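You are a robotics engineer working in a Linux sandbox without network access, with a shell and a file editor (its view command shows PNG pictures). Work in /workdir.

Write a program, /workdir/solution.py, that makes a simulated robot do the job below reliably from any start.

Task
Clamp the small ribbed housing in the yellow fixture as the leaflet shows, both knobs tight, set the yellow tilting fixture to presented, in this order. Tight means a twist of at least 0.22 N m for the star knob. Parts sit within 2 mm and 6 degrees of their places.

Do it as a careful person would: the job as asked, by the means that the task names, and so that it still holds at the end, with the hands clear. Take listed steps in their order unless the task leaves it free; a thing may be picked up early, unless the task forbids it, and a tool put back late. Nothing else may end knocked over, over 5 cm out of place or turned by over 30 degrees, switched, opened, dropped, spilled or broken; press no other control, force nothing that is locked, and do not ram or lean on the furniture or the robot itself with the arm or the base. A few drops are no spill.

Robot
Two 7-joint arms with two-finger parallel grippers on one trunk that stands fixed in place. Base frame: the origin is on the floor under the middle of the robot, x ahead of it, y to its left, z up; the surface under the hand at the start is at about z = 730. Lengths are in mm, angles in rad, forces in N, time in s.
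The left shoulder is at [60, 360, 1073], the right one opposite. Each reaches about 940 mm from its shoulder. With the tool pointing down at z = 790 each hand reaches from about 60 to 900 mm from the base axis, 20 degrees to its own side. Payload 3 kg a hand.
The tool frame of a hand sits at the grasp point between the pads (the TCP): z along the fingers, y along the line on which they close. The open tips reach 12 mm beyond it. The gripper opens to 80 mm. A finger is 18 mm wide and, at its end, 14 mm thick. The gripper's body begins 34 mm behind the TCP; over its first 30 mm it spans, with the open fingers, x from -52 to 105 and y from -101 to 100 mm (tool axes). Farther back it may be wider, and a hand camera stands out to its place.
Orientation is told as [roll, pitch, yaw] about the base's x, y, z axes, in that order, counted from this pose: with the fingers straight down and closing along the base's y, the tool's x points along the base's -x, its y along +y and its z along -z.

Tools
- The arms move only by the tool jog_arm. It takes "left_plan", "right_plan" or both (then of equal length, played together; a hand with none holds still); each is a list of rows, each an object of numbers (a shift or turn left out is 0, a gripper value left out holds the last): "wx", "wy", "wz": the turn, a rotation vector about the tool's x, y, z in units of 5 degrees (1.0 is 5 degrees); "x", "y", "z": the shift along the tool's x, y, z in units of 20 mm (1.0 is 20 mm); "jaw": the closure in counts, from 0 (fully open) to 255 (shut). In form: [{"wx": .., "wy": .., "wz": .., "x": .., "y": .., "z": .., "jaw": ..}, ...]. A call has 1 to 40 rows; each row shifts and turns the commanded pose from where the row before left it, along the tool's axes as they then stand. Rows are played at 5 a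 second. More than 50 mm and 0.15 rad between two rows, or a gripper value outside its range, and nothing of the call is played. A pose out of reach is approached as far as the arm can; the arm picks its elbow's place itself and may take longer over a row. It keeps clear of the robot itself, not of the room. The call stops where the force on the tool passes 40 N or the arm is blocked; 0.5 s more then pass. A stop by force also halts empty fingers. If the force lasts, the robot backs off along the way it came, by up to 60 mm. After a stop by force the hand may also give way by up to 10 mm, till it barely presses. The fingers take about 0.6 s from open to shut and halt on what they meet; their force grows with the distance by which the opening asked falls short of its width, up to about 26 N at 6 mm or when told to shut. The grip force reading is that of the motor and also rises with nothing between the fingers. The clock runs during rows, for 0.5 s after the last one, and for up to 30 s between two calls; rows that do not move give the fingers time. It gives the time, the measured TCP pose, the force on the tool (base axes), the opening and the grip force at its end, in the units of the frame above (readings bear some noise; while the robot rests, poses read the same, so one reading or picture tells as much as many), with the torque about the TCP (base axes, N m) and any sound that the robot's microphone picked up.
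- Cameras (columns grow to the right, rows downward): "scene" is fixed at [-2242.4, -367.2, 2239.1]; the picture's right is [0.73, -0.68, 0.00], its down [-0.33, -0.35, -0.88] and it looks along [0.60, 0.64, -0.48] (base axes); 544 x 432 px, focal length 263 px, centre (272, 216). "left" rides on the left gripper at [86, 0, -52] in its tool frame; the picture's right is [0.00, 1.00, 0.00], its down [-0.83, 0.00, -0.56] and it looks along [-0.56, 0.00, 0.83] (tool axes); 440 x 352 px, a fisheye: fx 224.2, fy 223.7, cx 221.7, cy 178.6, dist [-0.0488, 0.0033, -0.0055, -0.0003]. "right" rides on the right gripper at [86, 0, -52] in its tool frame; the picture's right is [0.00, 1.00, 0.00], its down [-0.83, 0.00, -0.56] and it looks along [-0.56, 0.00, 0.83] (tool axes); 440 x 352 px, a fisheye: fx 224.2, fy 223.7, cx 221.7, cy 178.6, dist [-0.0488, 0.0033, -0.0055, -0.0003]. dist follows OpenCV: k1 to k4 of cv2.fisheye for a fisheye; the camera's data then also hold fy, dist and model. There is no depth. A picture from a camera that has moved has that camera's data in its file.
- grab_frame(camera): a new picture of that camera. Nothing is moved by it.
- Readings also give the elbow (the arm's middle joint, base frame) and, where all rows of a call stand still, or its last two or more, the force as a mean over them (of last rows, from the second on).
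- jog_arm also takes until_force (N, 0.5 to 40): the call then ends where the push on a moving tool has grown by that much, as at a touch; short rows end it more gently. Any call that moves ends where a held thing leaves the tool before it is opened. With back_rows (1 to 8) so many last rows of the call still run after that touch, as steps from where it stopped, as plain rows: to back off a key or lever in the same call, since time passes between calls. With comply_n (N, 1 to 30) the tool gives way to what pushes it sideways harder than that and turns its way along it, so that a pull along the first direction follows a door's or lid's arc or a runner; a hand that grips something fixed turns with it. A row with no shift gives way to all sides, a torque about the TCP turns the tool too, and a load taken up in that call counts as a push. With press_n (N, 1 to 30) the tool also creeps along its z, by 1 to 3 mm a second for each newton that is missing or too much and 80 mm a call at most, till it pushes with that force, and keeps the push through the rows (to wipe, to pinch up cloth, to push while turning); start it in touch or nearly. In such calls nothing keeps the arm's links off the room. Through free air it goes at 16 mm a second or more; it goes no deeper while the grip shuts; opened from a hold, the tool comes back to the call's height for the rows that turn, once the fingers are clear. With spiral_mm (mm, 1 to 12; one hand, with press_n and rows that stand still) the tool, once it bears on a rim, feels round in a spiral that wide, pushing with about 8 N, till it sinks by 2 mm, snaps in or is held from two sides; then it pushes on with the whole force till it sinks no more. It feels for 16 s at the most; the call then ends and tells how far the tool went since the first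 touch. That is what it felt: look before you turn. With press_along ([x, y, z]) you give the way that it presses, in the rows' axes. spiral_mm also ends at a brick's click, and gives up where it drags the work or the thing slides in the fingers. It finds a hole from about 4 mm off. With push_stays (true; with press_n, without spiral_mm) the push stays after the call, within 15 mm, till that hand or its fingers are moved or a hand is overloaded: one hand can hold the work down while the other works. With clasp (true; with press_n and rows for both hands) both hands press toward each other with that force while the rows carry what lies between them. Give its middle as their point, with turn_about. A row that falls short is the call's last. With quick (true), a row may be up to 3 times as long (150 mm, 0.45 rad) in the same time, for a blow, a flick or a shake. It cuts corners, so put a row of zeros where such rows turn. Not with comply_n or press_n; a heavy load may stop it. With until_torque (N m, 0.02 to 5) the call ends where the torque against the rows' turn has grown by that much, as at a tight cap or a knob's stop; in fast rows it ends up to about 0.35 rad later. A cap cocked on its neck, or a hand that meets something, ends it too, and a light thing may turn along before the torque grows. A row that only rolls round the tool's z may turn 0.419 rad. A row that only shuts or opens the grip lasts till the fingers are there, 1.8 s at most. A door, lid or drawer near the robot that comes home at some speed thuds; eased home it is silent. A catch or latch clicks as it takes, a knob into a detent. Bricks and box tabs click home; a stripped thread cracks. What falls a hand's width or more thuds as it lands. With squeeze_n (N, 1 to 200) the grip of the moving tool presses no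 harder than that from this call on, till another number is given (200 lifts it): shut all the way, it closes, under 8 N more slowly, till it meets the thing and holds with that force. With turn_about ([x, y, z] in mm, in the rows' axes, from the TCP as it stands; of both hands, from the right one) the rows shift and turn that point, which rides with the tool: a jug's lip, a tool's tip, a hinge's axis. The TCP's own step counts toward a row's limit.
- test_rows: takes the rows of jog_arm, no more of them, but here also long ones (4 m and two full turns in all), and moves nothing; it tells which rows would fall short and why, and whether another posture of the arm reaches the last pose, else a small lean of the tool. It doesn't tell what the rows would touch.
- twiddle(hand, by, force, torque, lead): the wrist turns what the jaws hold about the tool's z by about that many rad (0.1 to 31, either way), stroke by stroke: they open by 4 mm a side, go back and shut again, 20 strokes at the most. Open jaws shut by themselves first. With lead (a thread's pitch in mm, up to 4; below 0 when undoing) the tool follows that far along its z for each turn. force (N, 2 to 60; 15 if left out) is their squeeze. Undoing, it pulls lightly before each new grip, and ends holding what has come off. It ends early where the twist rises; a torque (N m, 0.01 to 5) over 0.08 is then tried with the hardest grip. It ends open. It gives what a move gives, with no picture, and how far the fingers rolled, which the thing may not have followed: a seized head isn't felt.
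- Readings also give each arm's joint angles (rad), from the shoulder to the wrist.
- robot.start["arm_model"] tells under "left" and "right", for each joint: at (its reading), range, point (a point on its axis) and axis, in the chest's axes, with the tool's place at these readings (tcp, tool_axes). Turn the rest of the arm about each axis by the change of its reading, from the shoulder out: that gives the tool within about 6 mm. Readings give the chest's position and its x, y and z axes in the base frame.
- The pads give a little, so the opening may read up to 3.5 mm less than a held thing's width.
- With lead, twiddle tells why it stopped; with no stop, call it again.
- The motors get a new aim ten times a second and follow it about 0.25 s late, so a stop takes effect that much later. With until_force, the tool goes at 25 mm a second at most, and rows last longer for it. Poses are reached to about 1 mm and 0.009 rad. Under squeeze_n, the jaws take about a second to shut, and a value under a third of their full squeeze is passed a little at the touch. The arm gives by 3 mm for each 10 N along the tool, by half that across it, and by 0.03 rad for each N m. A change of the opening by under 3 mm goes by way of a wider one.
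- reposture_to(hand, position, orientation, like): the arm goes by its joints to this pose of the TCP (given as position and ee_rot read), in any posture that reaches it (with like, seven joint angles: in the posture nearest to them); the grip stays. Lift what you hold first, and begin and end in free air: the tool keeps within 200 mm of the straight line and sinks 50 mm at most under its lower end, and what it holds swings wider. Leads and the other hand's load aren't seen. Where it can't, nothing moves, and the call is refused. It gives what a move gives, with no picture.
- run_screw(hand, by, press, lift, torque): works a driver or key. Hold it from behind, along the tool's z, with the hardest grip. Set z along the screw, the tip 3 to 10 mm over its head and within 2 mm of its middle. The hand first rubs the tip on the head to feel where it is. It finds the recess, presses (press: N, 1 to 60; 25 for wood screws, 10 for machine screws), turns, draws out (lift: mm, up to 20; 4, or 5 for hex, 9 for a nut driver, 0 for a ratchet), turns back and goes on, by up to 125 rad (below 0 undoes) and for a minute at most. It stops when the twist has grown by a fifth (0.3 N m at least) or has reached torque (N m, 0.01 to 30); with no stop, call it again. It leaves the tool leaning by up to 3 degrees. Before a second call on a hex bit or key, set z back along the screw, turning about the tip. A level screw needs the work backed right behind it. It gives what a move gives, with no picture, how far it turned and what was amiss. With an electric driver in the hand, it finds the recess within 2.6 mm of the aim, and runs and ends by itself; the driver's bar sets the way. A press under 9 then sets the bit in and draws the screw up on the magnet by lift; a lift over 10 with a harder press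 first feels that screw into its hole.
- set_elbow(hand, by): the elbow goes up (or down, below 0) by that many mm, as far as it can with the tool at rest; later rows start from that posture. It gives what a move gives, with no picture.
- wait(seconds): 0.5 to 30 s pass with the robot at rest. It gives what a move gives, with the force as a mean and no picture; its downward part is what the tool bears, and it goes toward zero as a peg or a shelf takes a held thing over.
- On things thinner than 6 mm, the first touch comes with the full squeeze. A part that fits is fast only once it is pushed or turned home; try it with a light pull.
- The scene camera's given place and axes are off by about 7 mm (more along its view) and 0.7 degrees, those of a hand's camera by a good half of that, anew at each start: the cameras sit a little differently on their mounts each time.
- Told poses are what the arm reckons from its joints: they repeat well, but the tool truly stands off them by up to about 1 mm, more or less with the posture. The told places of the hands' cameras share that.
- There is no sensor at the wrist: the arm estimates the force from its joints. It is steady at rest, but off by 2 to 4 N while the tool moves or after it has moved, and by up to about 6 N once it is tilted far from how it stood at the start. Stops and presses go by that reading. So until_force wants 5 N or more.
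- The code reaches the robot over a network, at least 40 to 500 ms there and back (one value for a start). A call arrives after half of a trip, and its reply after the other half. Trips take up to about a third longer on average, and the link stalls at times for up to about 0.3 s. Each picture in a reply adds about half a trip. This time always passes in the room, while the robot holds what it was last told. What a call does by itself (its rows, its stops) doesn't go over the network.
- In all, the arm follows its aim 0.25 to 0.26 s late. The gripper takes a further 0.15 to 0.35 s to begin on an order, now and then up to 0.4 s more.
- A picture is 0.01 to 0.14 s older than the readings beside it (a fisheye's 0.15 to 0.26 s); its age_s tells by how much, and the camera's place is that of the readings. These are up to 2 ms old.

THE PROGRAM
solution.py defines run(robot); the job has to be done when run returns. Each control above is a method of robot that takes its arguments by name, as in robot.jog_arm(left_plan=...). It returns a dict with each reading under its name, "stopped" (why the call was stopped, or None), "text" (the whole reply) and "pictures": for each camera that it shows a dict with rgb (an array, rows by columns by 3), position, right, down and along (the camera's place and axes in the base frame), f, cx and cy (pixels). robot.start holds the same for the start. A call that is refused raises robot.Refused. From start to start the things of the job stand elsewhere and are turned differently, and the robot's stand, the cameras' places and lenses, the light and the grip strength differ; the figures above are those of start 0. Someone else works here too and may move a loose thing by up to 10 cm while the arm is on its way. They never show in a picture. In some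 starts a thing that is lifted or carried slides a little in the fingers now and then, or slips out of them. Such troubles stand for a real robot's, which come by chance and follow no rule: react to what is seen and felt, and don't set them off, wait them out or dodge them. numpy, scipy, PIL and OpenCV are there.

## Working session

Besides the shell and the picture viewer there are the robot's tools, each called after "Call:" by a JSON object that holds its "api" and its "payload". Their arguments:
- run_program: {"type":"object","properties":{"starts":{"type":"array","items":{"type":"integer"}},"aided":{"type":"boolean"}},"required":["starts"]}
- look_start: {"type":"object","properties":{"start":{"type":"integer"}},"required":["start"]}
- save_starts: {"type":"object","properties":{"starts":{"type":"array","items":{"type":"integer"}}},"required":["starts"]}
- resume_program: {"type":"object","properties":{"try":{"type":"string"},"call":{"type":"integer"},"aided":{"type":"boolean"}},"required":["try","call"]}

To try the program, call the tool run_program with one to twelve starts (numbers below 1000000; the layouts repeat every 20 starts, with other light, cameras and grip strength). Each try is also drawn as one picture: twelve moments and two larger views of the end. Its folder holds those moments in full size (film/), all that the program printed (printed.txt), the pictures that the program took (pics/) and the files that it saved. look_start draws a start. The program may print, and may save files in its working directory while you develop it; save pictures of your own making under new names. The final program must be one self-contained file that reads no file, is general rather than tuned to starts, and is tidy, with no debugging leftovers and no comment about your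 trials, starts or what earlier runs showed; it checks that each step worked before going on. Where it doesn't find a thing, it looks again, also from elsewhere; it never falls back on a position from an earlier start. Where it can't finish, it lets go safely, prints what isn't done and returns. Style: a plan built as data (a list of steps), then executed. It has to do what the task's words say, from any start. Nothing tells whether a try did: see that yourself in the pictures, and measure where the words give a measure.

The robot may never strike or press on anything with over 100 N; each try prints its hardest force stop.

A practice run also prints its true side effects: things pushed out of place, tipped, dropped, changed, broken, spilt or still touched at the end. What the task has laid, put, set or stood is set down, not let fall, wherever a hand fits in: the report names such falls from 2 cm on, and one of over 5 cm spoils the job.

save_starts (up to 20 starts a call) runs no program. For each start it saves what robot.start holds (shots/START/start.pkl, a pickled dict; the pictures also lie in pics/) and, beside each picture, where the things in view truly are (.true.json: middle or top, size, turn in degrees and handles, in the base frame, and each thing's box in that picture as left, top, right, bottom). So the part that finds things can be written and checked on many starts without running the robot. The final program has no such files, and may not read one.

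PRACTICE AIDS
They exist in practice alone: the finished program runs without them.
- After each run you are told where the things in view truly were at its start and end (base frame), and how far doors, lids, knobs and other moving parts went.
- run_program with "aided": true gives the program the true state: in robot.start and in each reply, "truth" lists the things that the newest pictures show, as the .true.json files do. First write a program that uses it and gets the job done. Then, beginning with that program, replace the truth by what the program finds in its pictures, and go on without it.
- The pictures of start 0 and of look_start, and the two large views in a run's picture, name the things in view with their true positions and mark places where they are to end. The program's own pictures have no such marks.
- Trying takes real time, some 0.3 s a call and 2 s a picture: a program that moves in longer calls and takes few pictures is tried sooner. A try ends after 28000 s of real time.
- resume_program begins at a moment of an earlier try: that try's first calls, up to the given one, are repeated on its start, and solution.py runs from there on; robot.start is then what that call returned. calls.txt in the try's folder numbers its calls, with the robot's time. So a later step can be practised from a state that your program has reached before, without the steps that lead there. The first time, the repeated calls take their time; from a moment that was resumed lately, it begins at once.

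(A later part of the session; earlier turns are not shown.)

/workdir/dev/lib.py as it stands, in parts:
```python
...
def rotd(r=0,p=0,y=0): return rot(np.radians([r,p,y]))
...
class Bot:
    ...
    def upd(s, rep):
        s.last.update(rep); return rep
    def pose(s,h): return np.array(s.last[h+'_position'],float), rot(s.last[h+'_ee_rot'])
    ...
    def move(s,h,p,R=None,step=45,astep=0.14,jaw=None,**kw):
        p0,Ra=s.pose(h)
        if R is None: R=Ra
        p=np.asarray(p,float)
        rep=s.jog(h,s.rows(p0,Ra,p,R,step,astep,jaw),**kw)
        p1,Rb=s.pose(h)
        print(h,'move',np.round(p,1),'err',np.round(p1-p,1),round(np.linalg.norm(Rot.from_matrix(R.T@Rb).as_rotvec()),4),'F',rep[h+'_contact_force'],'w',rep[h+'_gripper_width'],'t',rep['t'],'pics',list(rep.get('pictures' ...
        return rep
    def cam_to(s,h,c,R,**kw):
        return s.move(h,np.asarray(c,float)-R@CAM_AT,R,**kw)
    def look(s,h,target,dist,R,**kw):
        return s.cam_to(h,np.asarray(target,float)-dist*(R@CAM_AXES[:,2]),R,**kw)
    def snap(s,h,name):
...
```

Call:
{"api": "run_program", "payload": {"starts": [0], "aided": true}}

```text
start 0: the program ran to its end; ended at 16 s after 16 calls; force stops 0; side effects: none; picture: runs/003_start0/film.png
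truly, at the start (base frame, mm): small ribbed housing middle [715.0, 102.0, 752.0], turned -96.0 degrees; clamp strap middle [579.0, 356.0, 735.0], turned 88.0 degrees; clamp strap middle [708.0, 335.0, 735.0], turned 11.0 degrees; star knob middle [645.0, -130.0, 740.0], turned 92.0 degrees; star knob middle [721.0, -4.0, 740.0], turned -70.0 degrees; yellow tilting fixture middle [581.0, 68.0, 795.0], turned to -0.0 degrees (shut 0.0, open 40.0); wide bore plug middle [623.0, -353.0, 738.0], turned -90.0 degrees; oil seal middle [538.0, -353.0, 736.0], turned -90.0 degrees
truly, at the end (base frame, mm): small ribbed housing middle [715.0, 102.0, 752.0], turned -96.0 degrees; clamp strap middle [579.0, 356.0, 735.0], turned 88.0 degrees; clamp strap middle [708.0, 335.0, 735.0], turned 11.0 degrees; star knob middle [645.0, -130.0, 740.0], turned 92.0 degrees; star knob middle [721.0, -4.0, 740.0], turned -70.0 degrees; yellow tilting fixture middle [581.0, 68.0, 795.0], turned to -0.0 degrees (shut 0.0, open 40.0); oil seal middle [538.0, -353.0, 736.0], turned -90.0 degrees; wide bore plug middle [623.0, -353.0, 738.0], turned -90.0 degrees; leaflet middle [868.0, 108.0, 863.0], turned -88.0 degrees
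truly, parts that move: yellow tilting fixture turns from 0 (shut) to 40 (open) degrees: -0 at the start, -0 to -0 on the way, -0 at the end
], 'moves': 'turns', 'axis': [0.0, -1.0, 0.0], 'pivot': [578.0, 82.0, 798.0], 'now': -0.0, 'shut_open': [0.0, 40.0]}, {'name': 'wide bore plug', 'centre': [623.0, -353.0, 738.0], 'size': [34.0, 34.0, 17.0], 'yaw': -90.0, 'tilt': 0, 'foot_top_z': [730.0, 747.0]}, {'name': 'oil seal', 'centre': [538.0, -353.0, 736.0], 'size': [40.0, 40.0, 12.0], 'yaw': -90.0, 'tilt': 0, 'foot_top_z': [730.0, 742.0]}]
right move [ 500. -350. 1100.] err [0.8 0.5 0.4] 0.0 F [1.5, 1.7, 0.8] w 80.0 t 2.2 pics []
t: 2.2
left_position: [555.7, 359.5, 1144.9]
left_ee_rot: [0.0, 0.0, 0.0]
left_contact_force: [-1.7, -0.2, 0.0]
left_torque: [0.02, -0.16, 0.07]
left_gripper_width: 80.0
left_gripper_force: 0.0
left_joint angles: [0.026, -0.201, -0.024, 2.105, -0.005, 1.237, 0.005]
left_elbow: [78.0, 361.0, 1398.9]
right_position: [500.8, -349.5, 1100.4]
right_ee_rot: [0.0, 0.0, 0.0]
right_contact_force: [1.5, 1.7, 0.8]
right_torque: [-0.3, -0.12, 0.12]
right_gripper_width: 80.0
right_gripper_force: 0.0
right_joint angles: [0.105, -0.346, -0.075, 2.36, -0.028, 1.126, 0.047]
right_elbow: [31.0, -368.9, 1398.0]
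right joints allow a turn about the tool's z of: [2.094, -4.538]
chest position: [-0.0, -0.2, 1073.1]
chest axes: [[1.0, 0.0, 0.0], [0.0, 1.0, 0.0], [0.0, 0.0, 1.0]]
dict_keys(['stopped', 'text', 't', 'left_position', 'left_ee_rot', 'left_contact_force', 'left_torque', 'left_gripper_width', 'left_gripper_force', 'left_joint angles', 'left_elbow', 'right_position', 'right_ee_rot', 'right_contact_force', 'right_torque', 'right_gripper_width', 'right_gripper_force', 'right_joint angles', 'right_elbow', "right joints allow a turn about the tool's z of", 'chest position', 'chest axes', 'truth', 'pictures'])
left move [ 660.1  130.  1038.5] err [-0.3 -0.5 -0.5] 0.0094 F [1.7, -0.7, -0.2] w 80.0 t 4.2 pics []
left move [ 740.1  250.  1008.5] err [ 1.2 -0.1 -0.7] 0.0113 F [-0.3, -2.6, -0.2] w 80.0 t 5.9 pics []
left move [ 740.1  130.  1008.5] err [0.3 0.4 0.1] 0.0083 F [-0.1, -0.6, 0.1] w 80.0 t 7.4 pics []
left move [ 740.1   10.  1008.5] err [-1.2 -0.4  0.3] 0.0049 F [0.6, -1.2, 0.2] w 80.0 t 8.9 pics []
left move [ 586.   80. 1048.] err [0.4 0.4 0.3] 0.0074 F [-3.1, -0.9, 0.8] w 80.0 t 10.9 pics []
left move [536.6  82.  948.1] err [0.  0.  0.2] 0.0054 F [-0.2, 0.2, 0.9] w 80.0 t 12.2 pics []
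left move [611.4  82.  951.4] err [-0.2  0.9  0.4] 0.0071 F [-1.3, 0.2, 0.9] w 80.0 t 13.9 pics []
left move [473.4  82.  853.3] err [ 0.5 -0.1 -0.8] 0.007 F [1.5, -0.5, -0.8] w 80.0 t 15.6 pics []
```

```bash
cd /workdir; ls -R runs/003_start0; cat runs/003_start0/calls.txt | cut -c1-200; cat > dev/show.py <<'EOF'
import sys,pickle,cv2,numpy as np
def load(p): return pickle.load(open(p,'rb'))
def sheet(paths,out,scale=2,cols=2,flip=False):
    ims=[]
    for p in paths:
        im=load(p)['rgb'][...,::-1] if p.endswith('pkl') else cv2.imread(p)
        if flip: im=im[::-1,::-1]
        im=cv2.resize(np.ascontiguousarray(im),None,fx=scale,fy=scale,interpolation=cv2.INTER_CUBIC)
        cv2.putText(im,p.split('/')[-1][:-4],(5,18),0,0.6,(0,255,0),1)
        ims.append(im)
    while len(ims)%cols: ims.append(np.zeros_like(ims[0]))
    cv2.imwrite(out,np.vstack([np.hstack(ims[i:i+cols]) for i in range(0,len(ims),cols)]))
if __name__=='__main__':
    sheet(sys.argv[5:],sys.argv[1],float(sys.argv[2]),int(sys.argv[3]),sys.argv[4]=='1')
EOF
python3 dev/show.py dev/a.png 2 2 1 $(find runs/003_start0 -name 'leaf*.pkl'|sort); python3 dev/show.py dev/b.png 2 2 1 $(find runs/003_start0 -name 'fix*.pkl'|sort)
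```

```text
runs/003_start0:
calls.txt
film
film.png
fix0.pkl
fix1.pkl
fix2.pkl
leaf0.pkl
leaf1.pkl
leaf2.pkl
leaf3.pkl
pics
printed.txt
solution.py

runs/003_start0/film:
00_0s.png
01_0s.png
02_6s.png
03_6s.png
04_6s.png
05_6s.png
06_12s.png
07_12s.png
08_12s.png
09_12s.png
10_16s.png
11_16s.png

runs/003_start0/pics:
000_left.json
000_left.png
000_right.json
000_right.png
000_scene.json
000_scene.png
003_left.json
003_left.png
006_left.json
006_left.png
008_left.json
008_left.png
010_left.json
010_left.png
014_left.json
014_left.png
016_left.json
016_left.png
018_left.json
018_left.png
1 2.2 s jog_arm
2 4.2 s jog_arm
3 4.4 s grab_frame
4 5.9 s jog_arm
5 6.1 s grab_frame
6 7.4 s jog_arm
7 7.5 s grab_frame
8 8.9 s jog_arm
9 9.0 s grab_frame
10 10.9 s jog_arm
11 12.2 s jog_arm
12 12.3 s grab_frame
13 13.9 s jog_arm
14 14.1 s grab_frame
15 15.6 s jog_arm
16 15.7 s grab_frame
```

View /workdir/dev/a.png

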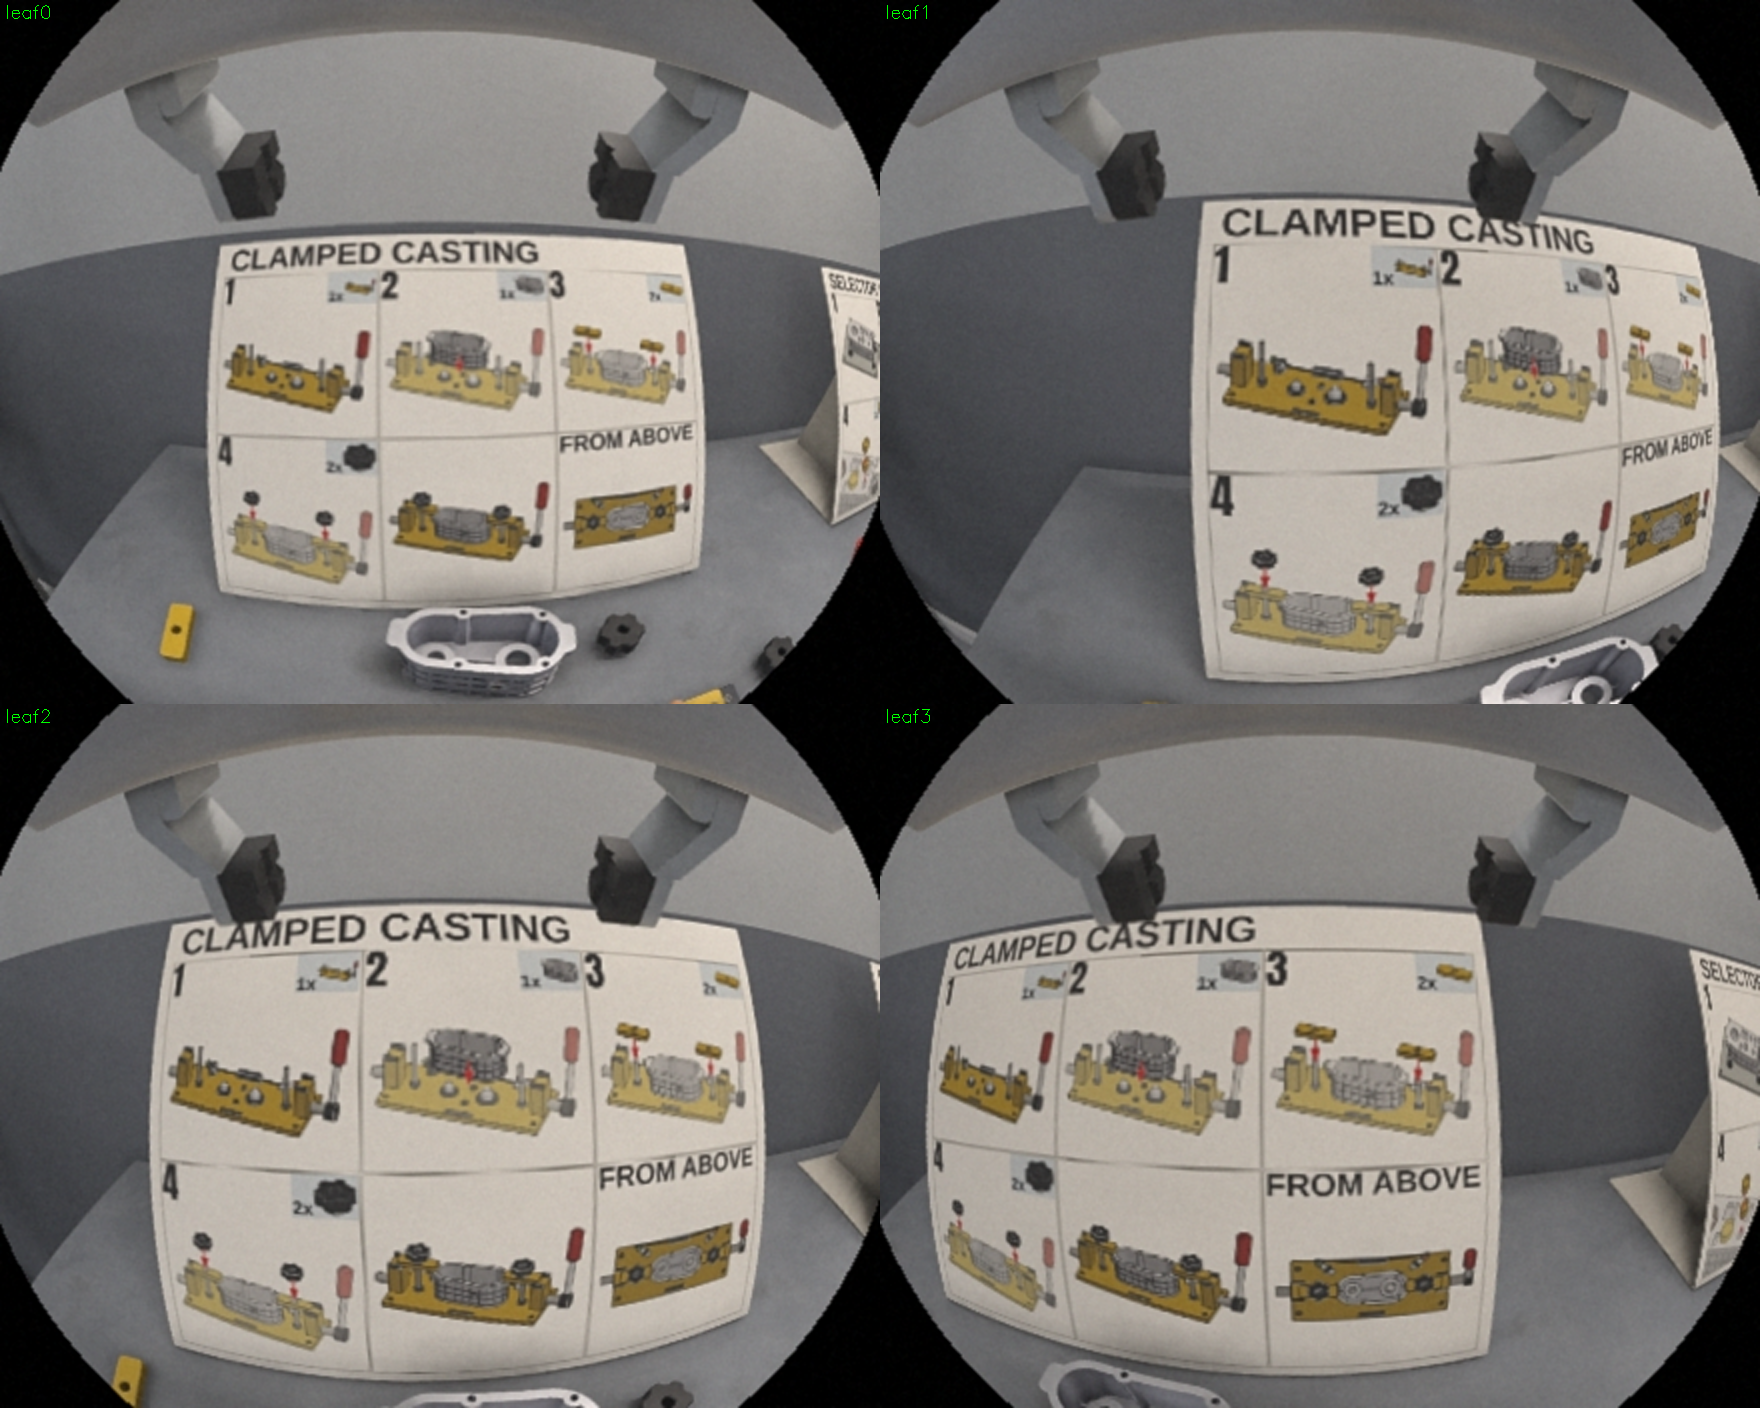

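View /workdir/dev/b.png

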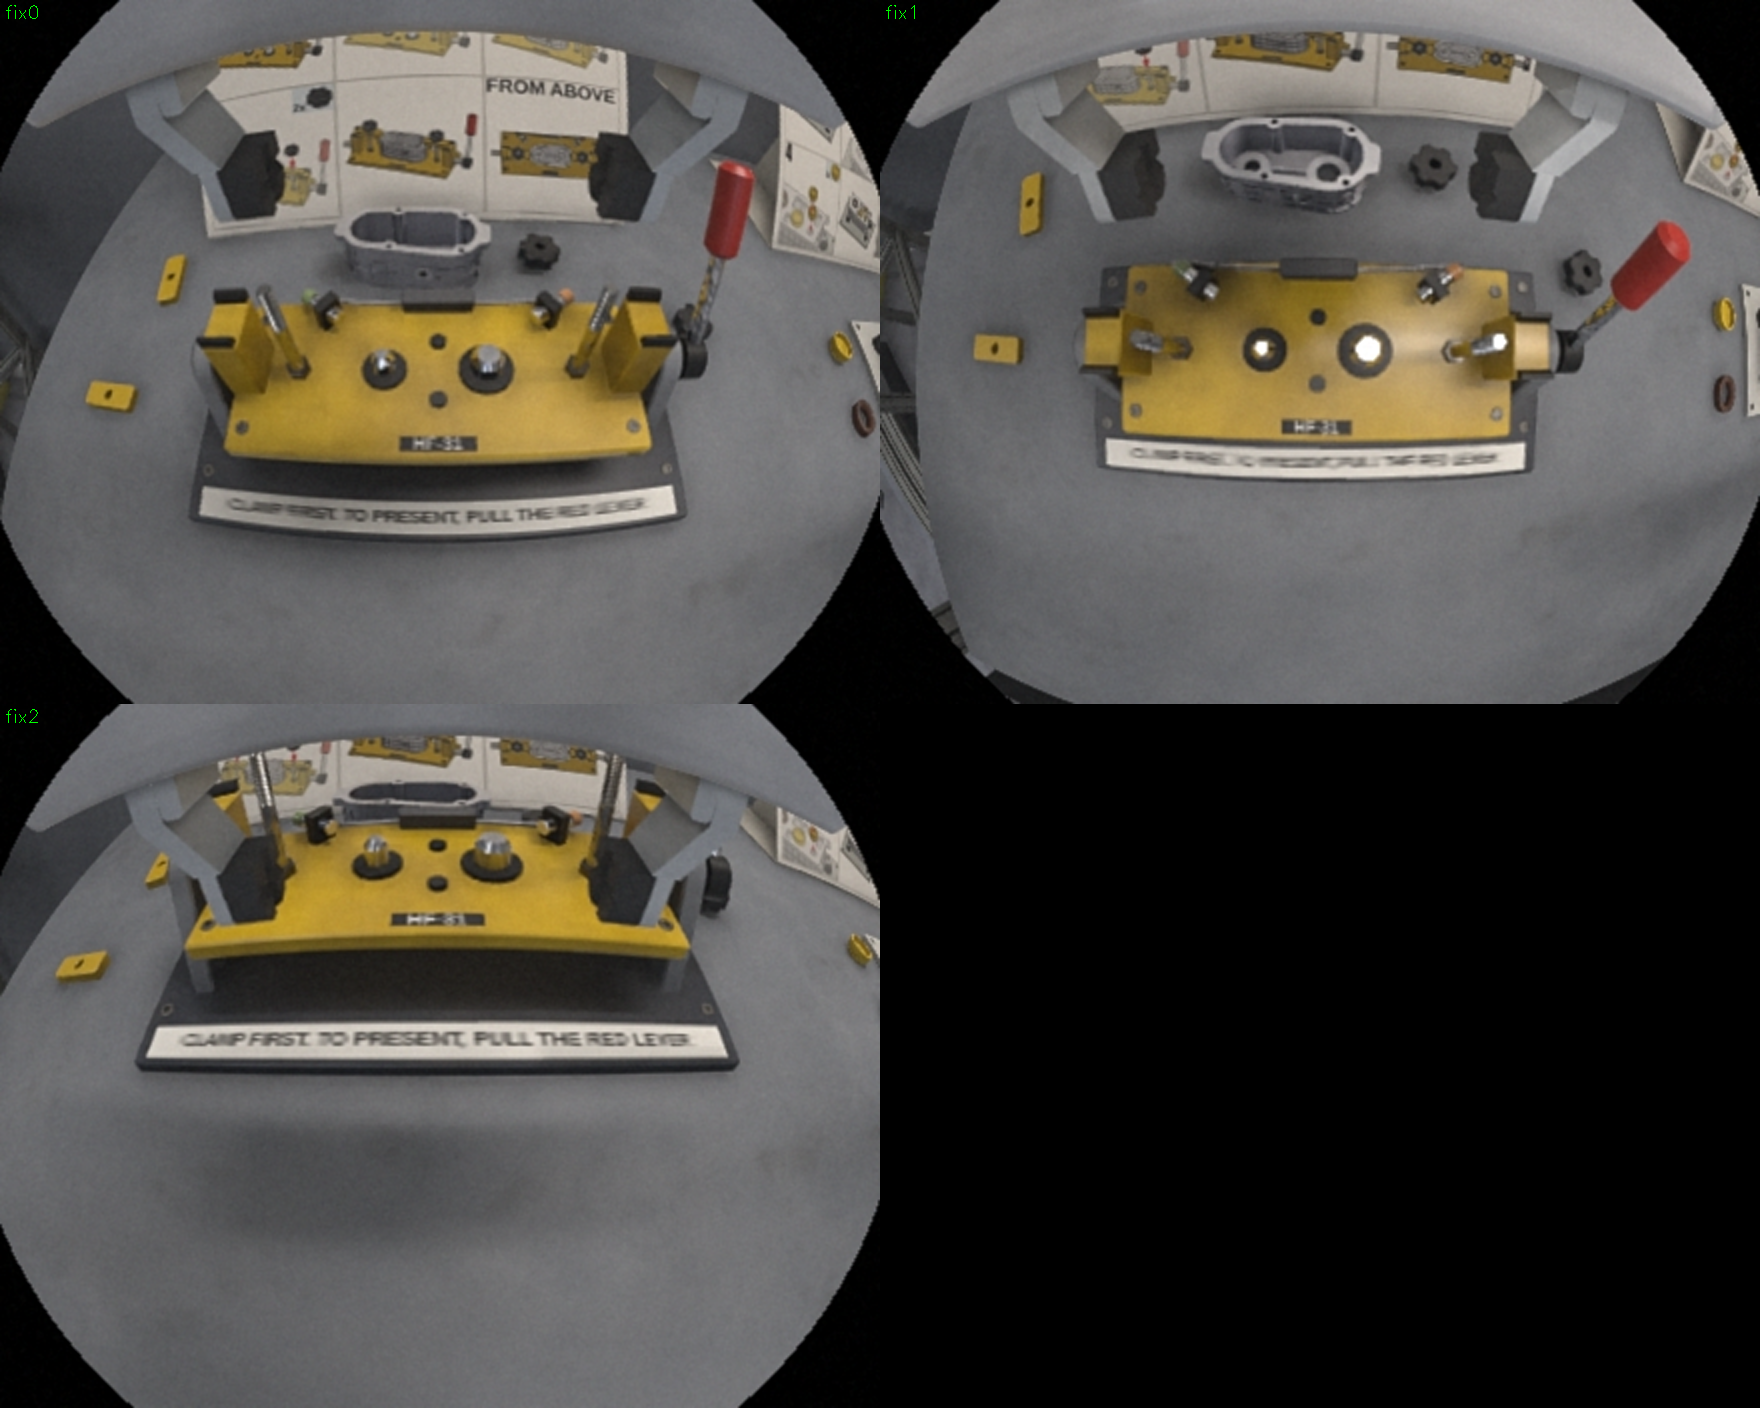

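View /workdir/runs/003_start0/film.png

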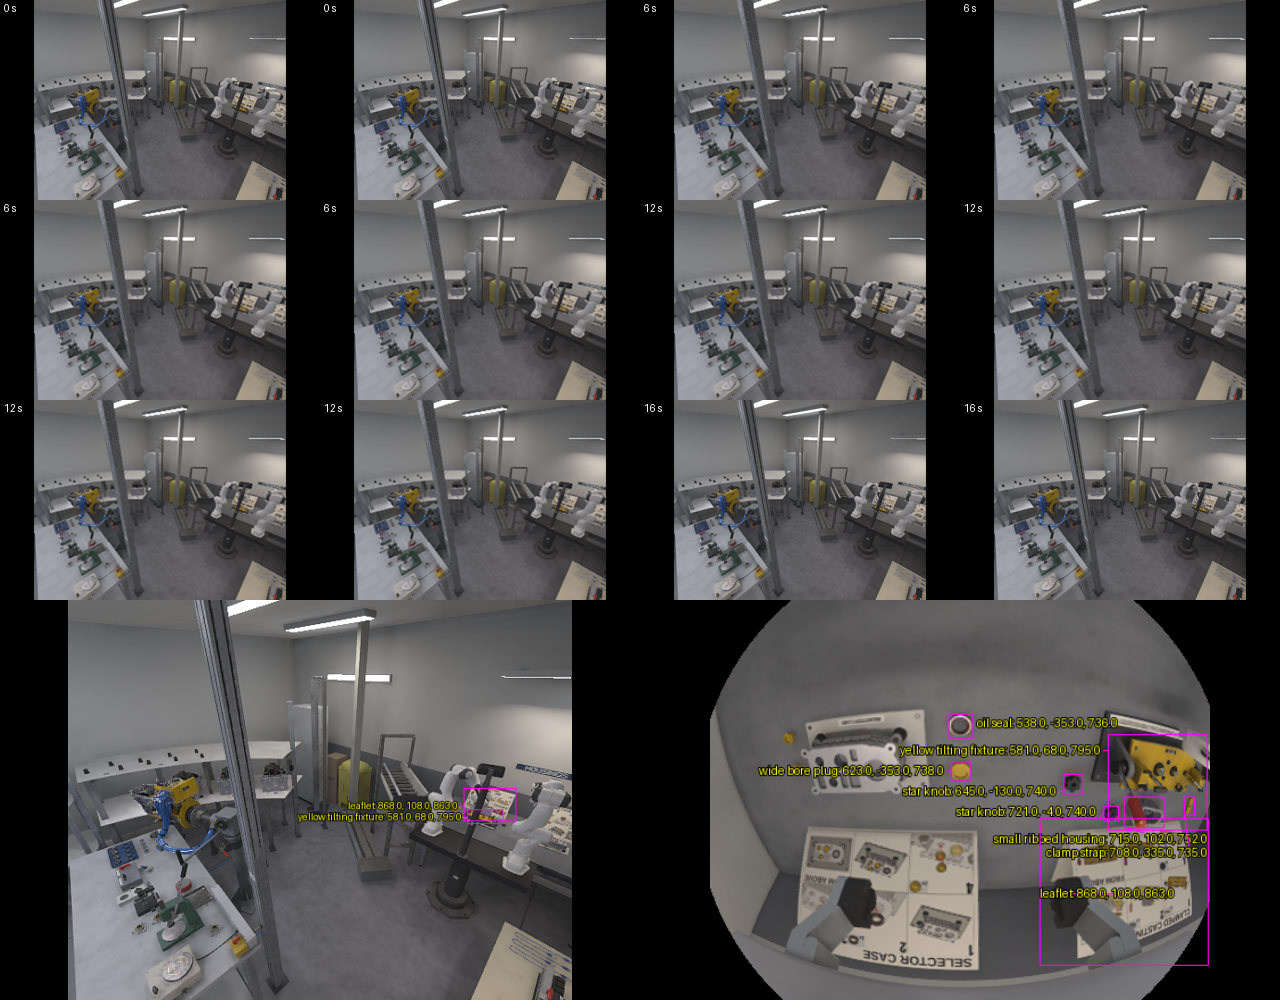

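```bash
cd /workdir; cat > dev/e2.py <<'EOF'
def run(robot):
    b=Bot(robot)
    b.move('left',[480,170,1000],rotd(0,0,0))
    b.cam_to('right',[480,-130,1050],rotd(0,-56,90))
    for i,(yaw,jaw) in enumerate(((0,0),(90,0),(90,255))):
        b.move('left',[480,170,1000],rotd(0,0,yaw),jaw=jaw)
        b.upd(robot.wait(seconds=1))
        p=b.snap('right',f'grip{i}')
        p['other']=b.pose('left'); pickle.dump(p,open(f'grip{i}.pkl','wb'))
    b.snap('left','closed')
    b.move('right',[400,-400,1100],rotd())
    F=np.array([628,32,800.])
    i=0
    b.move('left',[550,100,1050],rotd(0,0,0),jaw=0)
    for yaw,pitch,dist in ((0,0,200),(0,30,190),(45,15,200),(90,15,220),(-45,15,200),(-90,15,220),(-135,15,200),(-180,15,200),(-90,34,200)):
        b.look('left',F,dist,rotd(0,pitch,yaw)); b.upd(robot.wait(seconds=0.5)); b.snap('left',f'fix{i}'); i+=1
    H=np.array([476,304,760.]); i=0
    b.move('left',[500,250,1000],rotd(0,20,-90))
    for yaw,pitch,dist in ((-113,0,170),(-113,34,150),(-23,0,170),(-23,34,150),(67,0,170),(67,34,150),(67,-30,200)):
        b.look('left',H,dist,rotd(0,pitch,yaw)); b.upd(robot.wait(seconds=0.5)); b.snap('left',f'hou{i}'); i+=1
    b.move('left',[560,280,1000],rotd(0,0,0))
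    S=np.array([668,285,735.]); i=0
    for yaw,pitch,dist in ((-29,0,150),(-29,34,130),(61,0,150)):
        b.look('left',S,dist,rotd(0,pitch,yaw)); b.upd(robot.wait(seconds=0.5)); b.snap('left',f'str{i}'); i+=1
    b.move('left',[500,350,1100],rotd(0,0,0))
    K=np.array([445,-93,745.]); i=0
    for yaw,pitch,dist in ((0,0,140),(0,34,130),(0,-30,160)):
        b.look('right',K,dist,rotd(0,pitch,yaw)); b.upd(robot.wait(seconds=0.5)); b.snap('right',f'kno{i}'); i+=1
EOF
cat dev/lib.py dev/e2.py > solution.py
```

```text
(no output)
```

Call:
{"api": "run_program", "payload": {"starts": [6]}}

```text
start 6: the program ran to its end; ended at 121 s after 83 calls; force stops 0; side effects: none; picture: runs/004_start6/film.png
truly, at the start (base frame, mm): small ribbed housing middle [476.0, 304.0, 752.0], turned 157.0 degrees; clamp strap middle [757.0, 147.0, 735.0], turned -95.0 degrees; clamp strap middle [668.0, 285.0, 735.0], turned 61.0 degrees; star knob middle [633.0, -191.0, 740.0], turned 128.0 degrees; star knob middle [445.0, -93.0, 740.0], turned 47.0 degrees; yellow tilting fixture middle [631.0, 18.0, 795.0], turned to -0.0 degrees (shut 0.0, open 40.0); wide bore plug middle [673.0, -403.0, 738.0], turned -90.0 degrees; oil seal middle [588.0, -403.0, 736.0], turned -90.0 degrees
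truly, at the end (base frame, mm): small ribbed housing middle [476.0, 304.0, 752.0], turned 157.0 degrees; clamp strap middle [757.0, 147.0, 735.0], turned -95.0 degrees; clamp strap middle [668.0, 285.0, 735.0], turned 61.0 degrees; star knob middle [633.0, -191.0, 740.0], turned 128.0 degrees; star knob middle [445.0, -93.0, 740.0], turned 47.0 degrees; yellow tilting fixture middle [631.0, 18.0, 795.0], turned to -0.0 degrees (shut 0.0, open 40.0); oil seal middle [588.0, -403.0, 736.0], turned -90.0 degrees; wide bore plug middle [673.0, -403.0, 738.0], turned -90.0 degrees
truly, parts that move: yellow tilting fixture turns from 0 (shut) to 40 (open) degrees: -0 at the start, -0 to -0 on the way, -0 at the end
.2, 0.3] w 80.0 t 24.0 pics []
left move [601.4  32.  913.3] err [-0.  -1.   0.6] 0.0054 F [-2.1, 0.3, 1.7] w 80.0 t 25.7 pics []
left move [662.4  32.  901.5] err [ 0.1  0.1 -0.5] 0.003 F [-0.2, -0.9, 0.4] w 80.0 t 29.0 pics []
left move [630.6  34.6 916.4] err [-0.   0.5  0.3] 0.0085 F [0.3, 0.1, 1.2] w 80.0 t 32.6 pics []
left move [628.   29.1 935.2] err [ 0.5 -0.3 -0. ] 0.0018 F [-0.6, -0.9, 2.1] w 80.0 t 36.2 pics []
left move [630.6  29.4 916.4] err [ 0.4  0.6 -0.1] 0.0049 F [-1.4, -0.2, 1.7] w 80.0 t 42.1 pics []
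left move [628.   34.9 935.2] err [-0.5 -0.4  0.5] 0.0048 F [-0.5, 1.8, 0.7] w 80.0 t 45.8 pics []
left move [625.4  29.4 916.4] err [-0.5  0.4  0. ] 0.007 F [-1.7, 2.0, 2.7] w 80.0 t 49.3 pics []
left move [624.3  32.  916.4] err [-0.  -0.4  0. ] 0.0095 F [-1.2, 1.6, 1.4] w 80.0 t 52.9 pics []
left move [628.   -9.4 908.8] err [ 0.3 -0.6 -0.2] 0.0034 F [-1.4, 0.7, 3.3] w 80.0 t 57.7 pics []
left move [ 500.  250. 1000.] err [0.5 0.2 0.8] 0.0052 F [-0.8, 0.4, 0.3] w 80.0 t 61.5 pics []
left move [479.8 312.9 848.5] err [-0.8  0.9  1.1] 0.0055 F [0.5, 0.8, 2.3] w 80.0 t 63.0 pics []
left move [459.8 265.7 818.8] err [ 0.  -0.   0.2] 0.005 F [-1.0, 1.5, 2.1] w 80.0 t 66.4 pics []
left move [467.1 307.8 848.5] err [-0.6 -0.4 -0.4] 0.0032 F [-1.2, 0.3, 1.0] w 80.0 t 71.3 pics []
left move [514.3 287.8 818.8] err [-0.1  0.1  0.7] 0.0049 F [-0.7, -0.5, 1.5] w 80.0 t 74.7 pics []
left move [472.2 295.1 848.5] err [ 0.4 -0.3 -0.2] 0.0072 F [-0.8, -0.8, 2.2] w 80.0 t 79.5 pics []
left move [492.2 342.3 818.8] err [0.3 0.3 0.6] 0.0023 F [1.9, -2.8, 2.7] w 80.0 t 82.8 pics []
left move [444.9 230.7 844.9] err [0.  0.5 0.2] 0.0027 F [-0.4, 1.1, 2.0] w 80.0 t 87.2 pics []
left move [ 560.  280. 1000.] err [ 0.7  0.5 -0.5] 0.0075 F [-0.3, -0.7, 0.1] w 80.0 t 91.6 pics []
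left move [669.4 284.2 807. ] err [ 0.3  1.3 -0.9] 0.0092 F [-0.8, 0.7, 1.5] w 80.0 t 93.5 pics []
left move [704.4 264.8 773.8] err [0.9 1.7 0.1] 0.0036 F [-1.1, -0.6, 2.5] w 80.0 t 97.7 pics []
left move [668.8 286.4 807. ] err [-0.7 -0.8  0.4] 0.0036 F [0.4, 0.4, 1.0] w 80.0 t 102.5 pics []
left move [ 500.  350. 1100.] err [ 0.  -2.1 -0.3] 0.0035 F [-0.3, 1.0, 1.4] w 80.0 t 107.3 pics []
right move [452.2 -93.  808.7] err [-0.1  0.6  0.1] 0.006 F [-0.2, -0.4, 1.7] w 80.0 t 110.2 pics []
right move [486.7 -93.  783.8] err [-0.9  1.1  0.1] 0.0083 F [-1.1, 0.3, 0.3] w 80.0 t 113.6 pics []
right move [401.4 -93.  812.5] err [0.4 0.5 0.5] 0.0041 F [0.8, -0.9, 2.7] w 80.0 t 118.8 pics []
```

```bash
cd /workdir; D=runs/004_start6; python3 dev/show.py dev/a.png 1.6 2 1 $D/grip?.pkl $D/closed.pkl; python3 dev/show.py dev/b.png 1.5 3 1 $D/fix?.pkl;  python3 dev/show.py dev/c.png 1.1 4 1 $D/hou?.pkl $D/str[01].pkl $D/kno?.pkl
```

```text
(no output)
```

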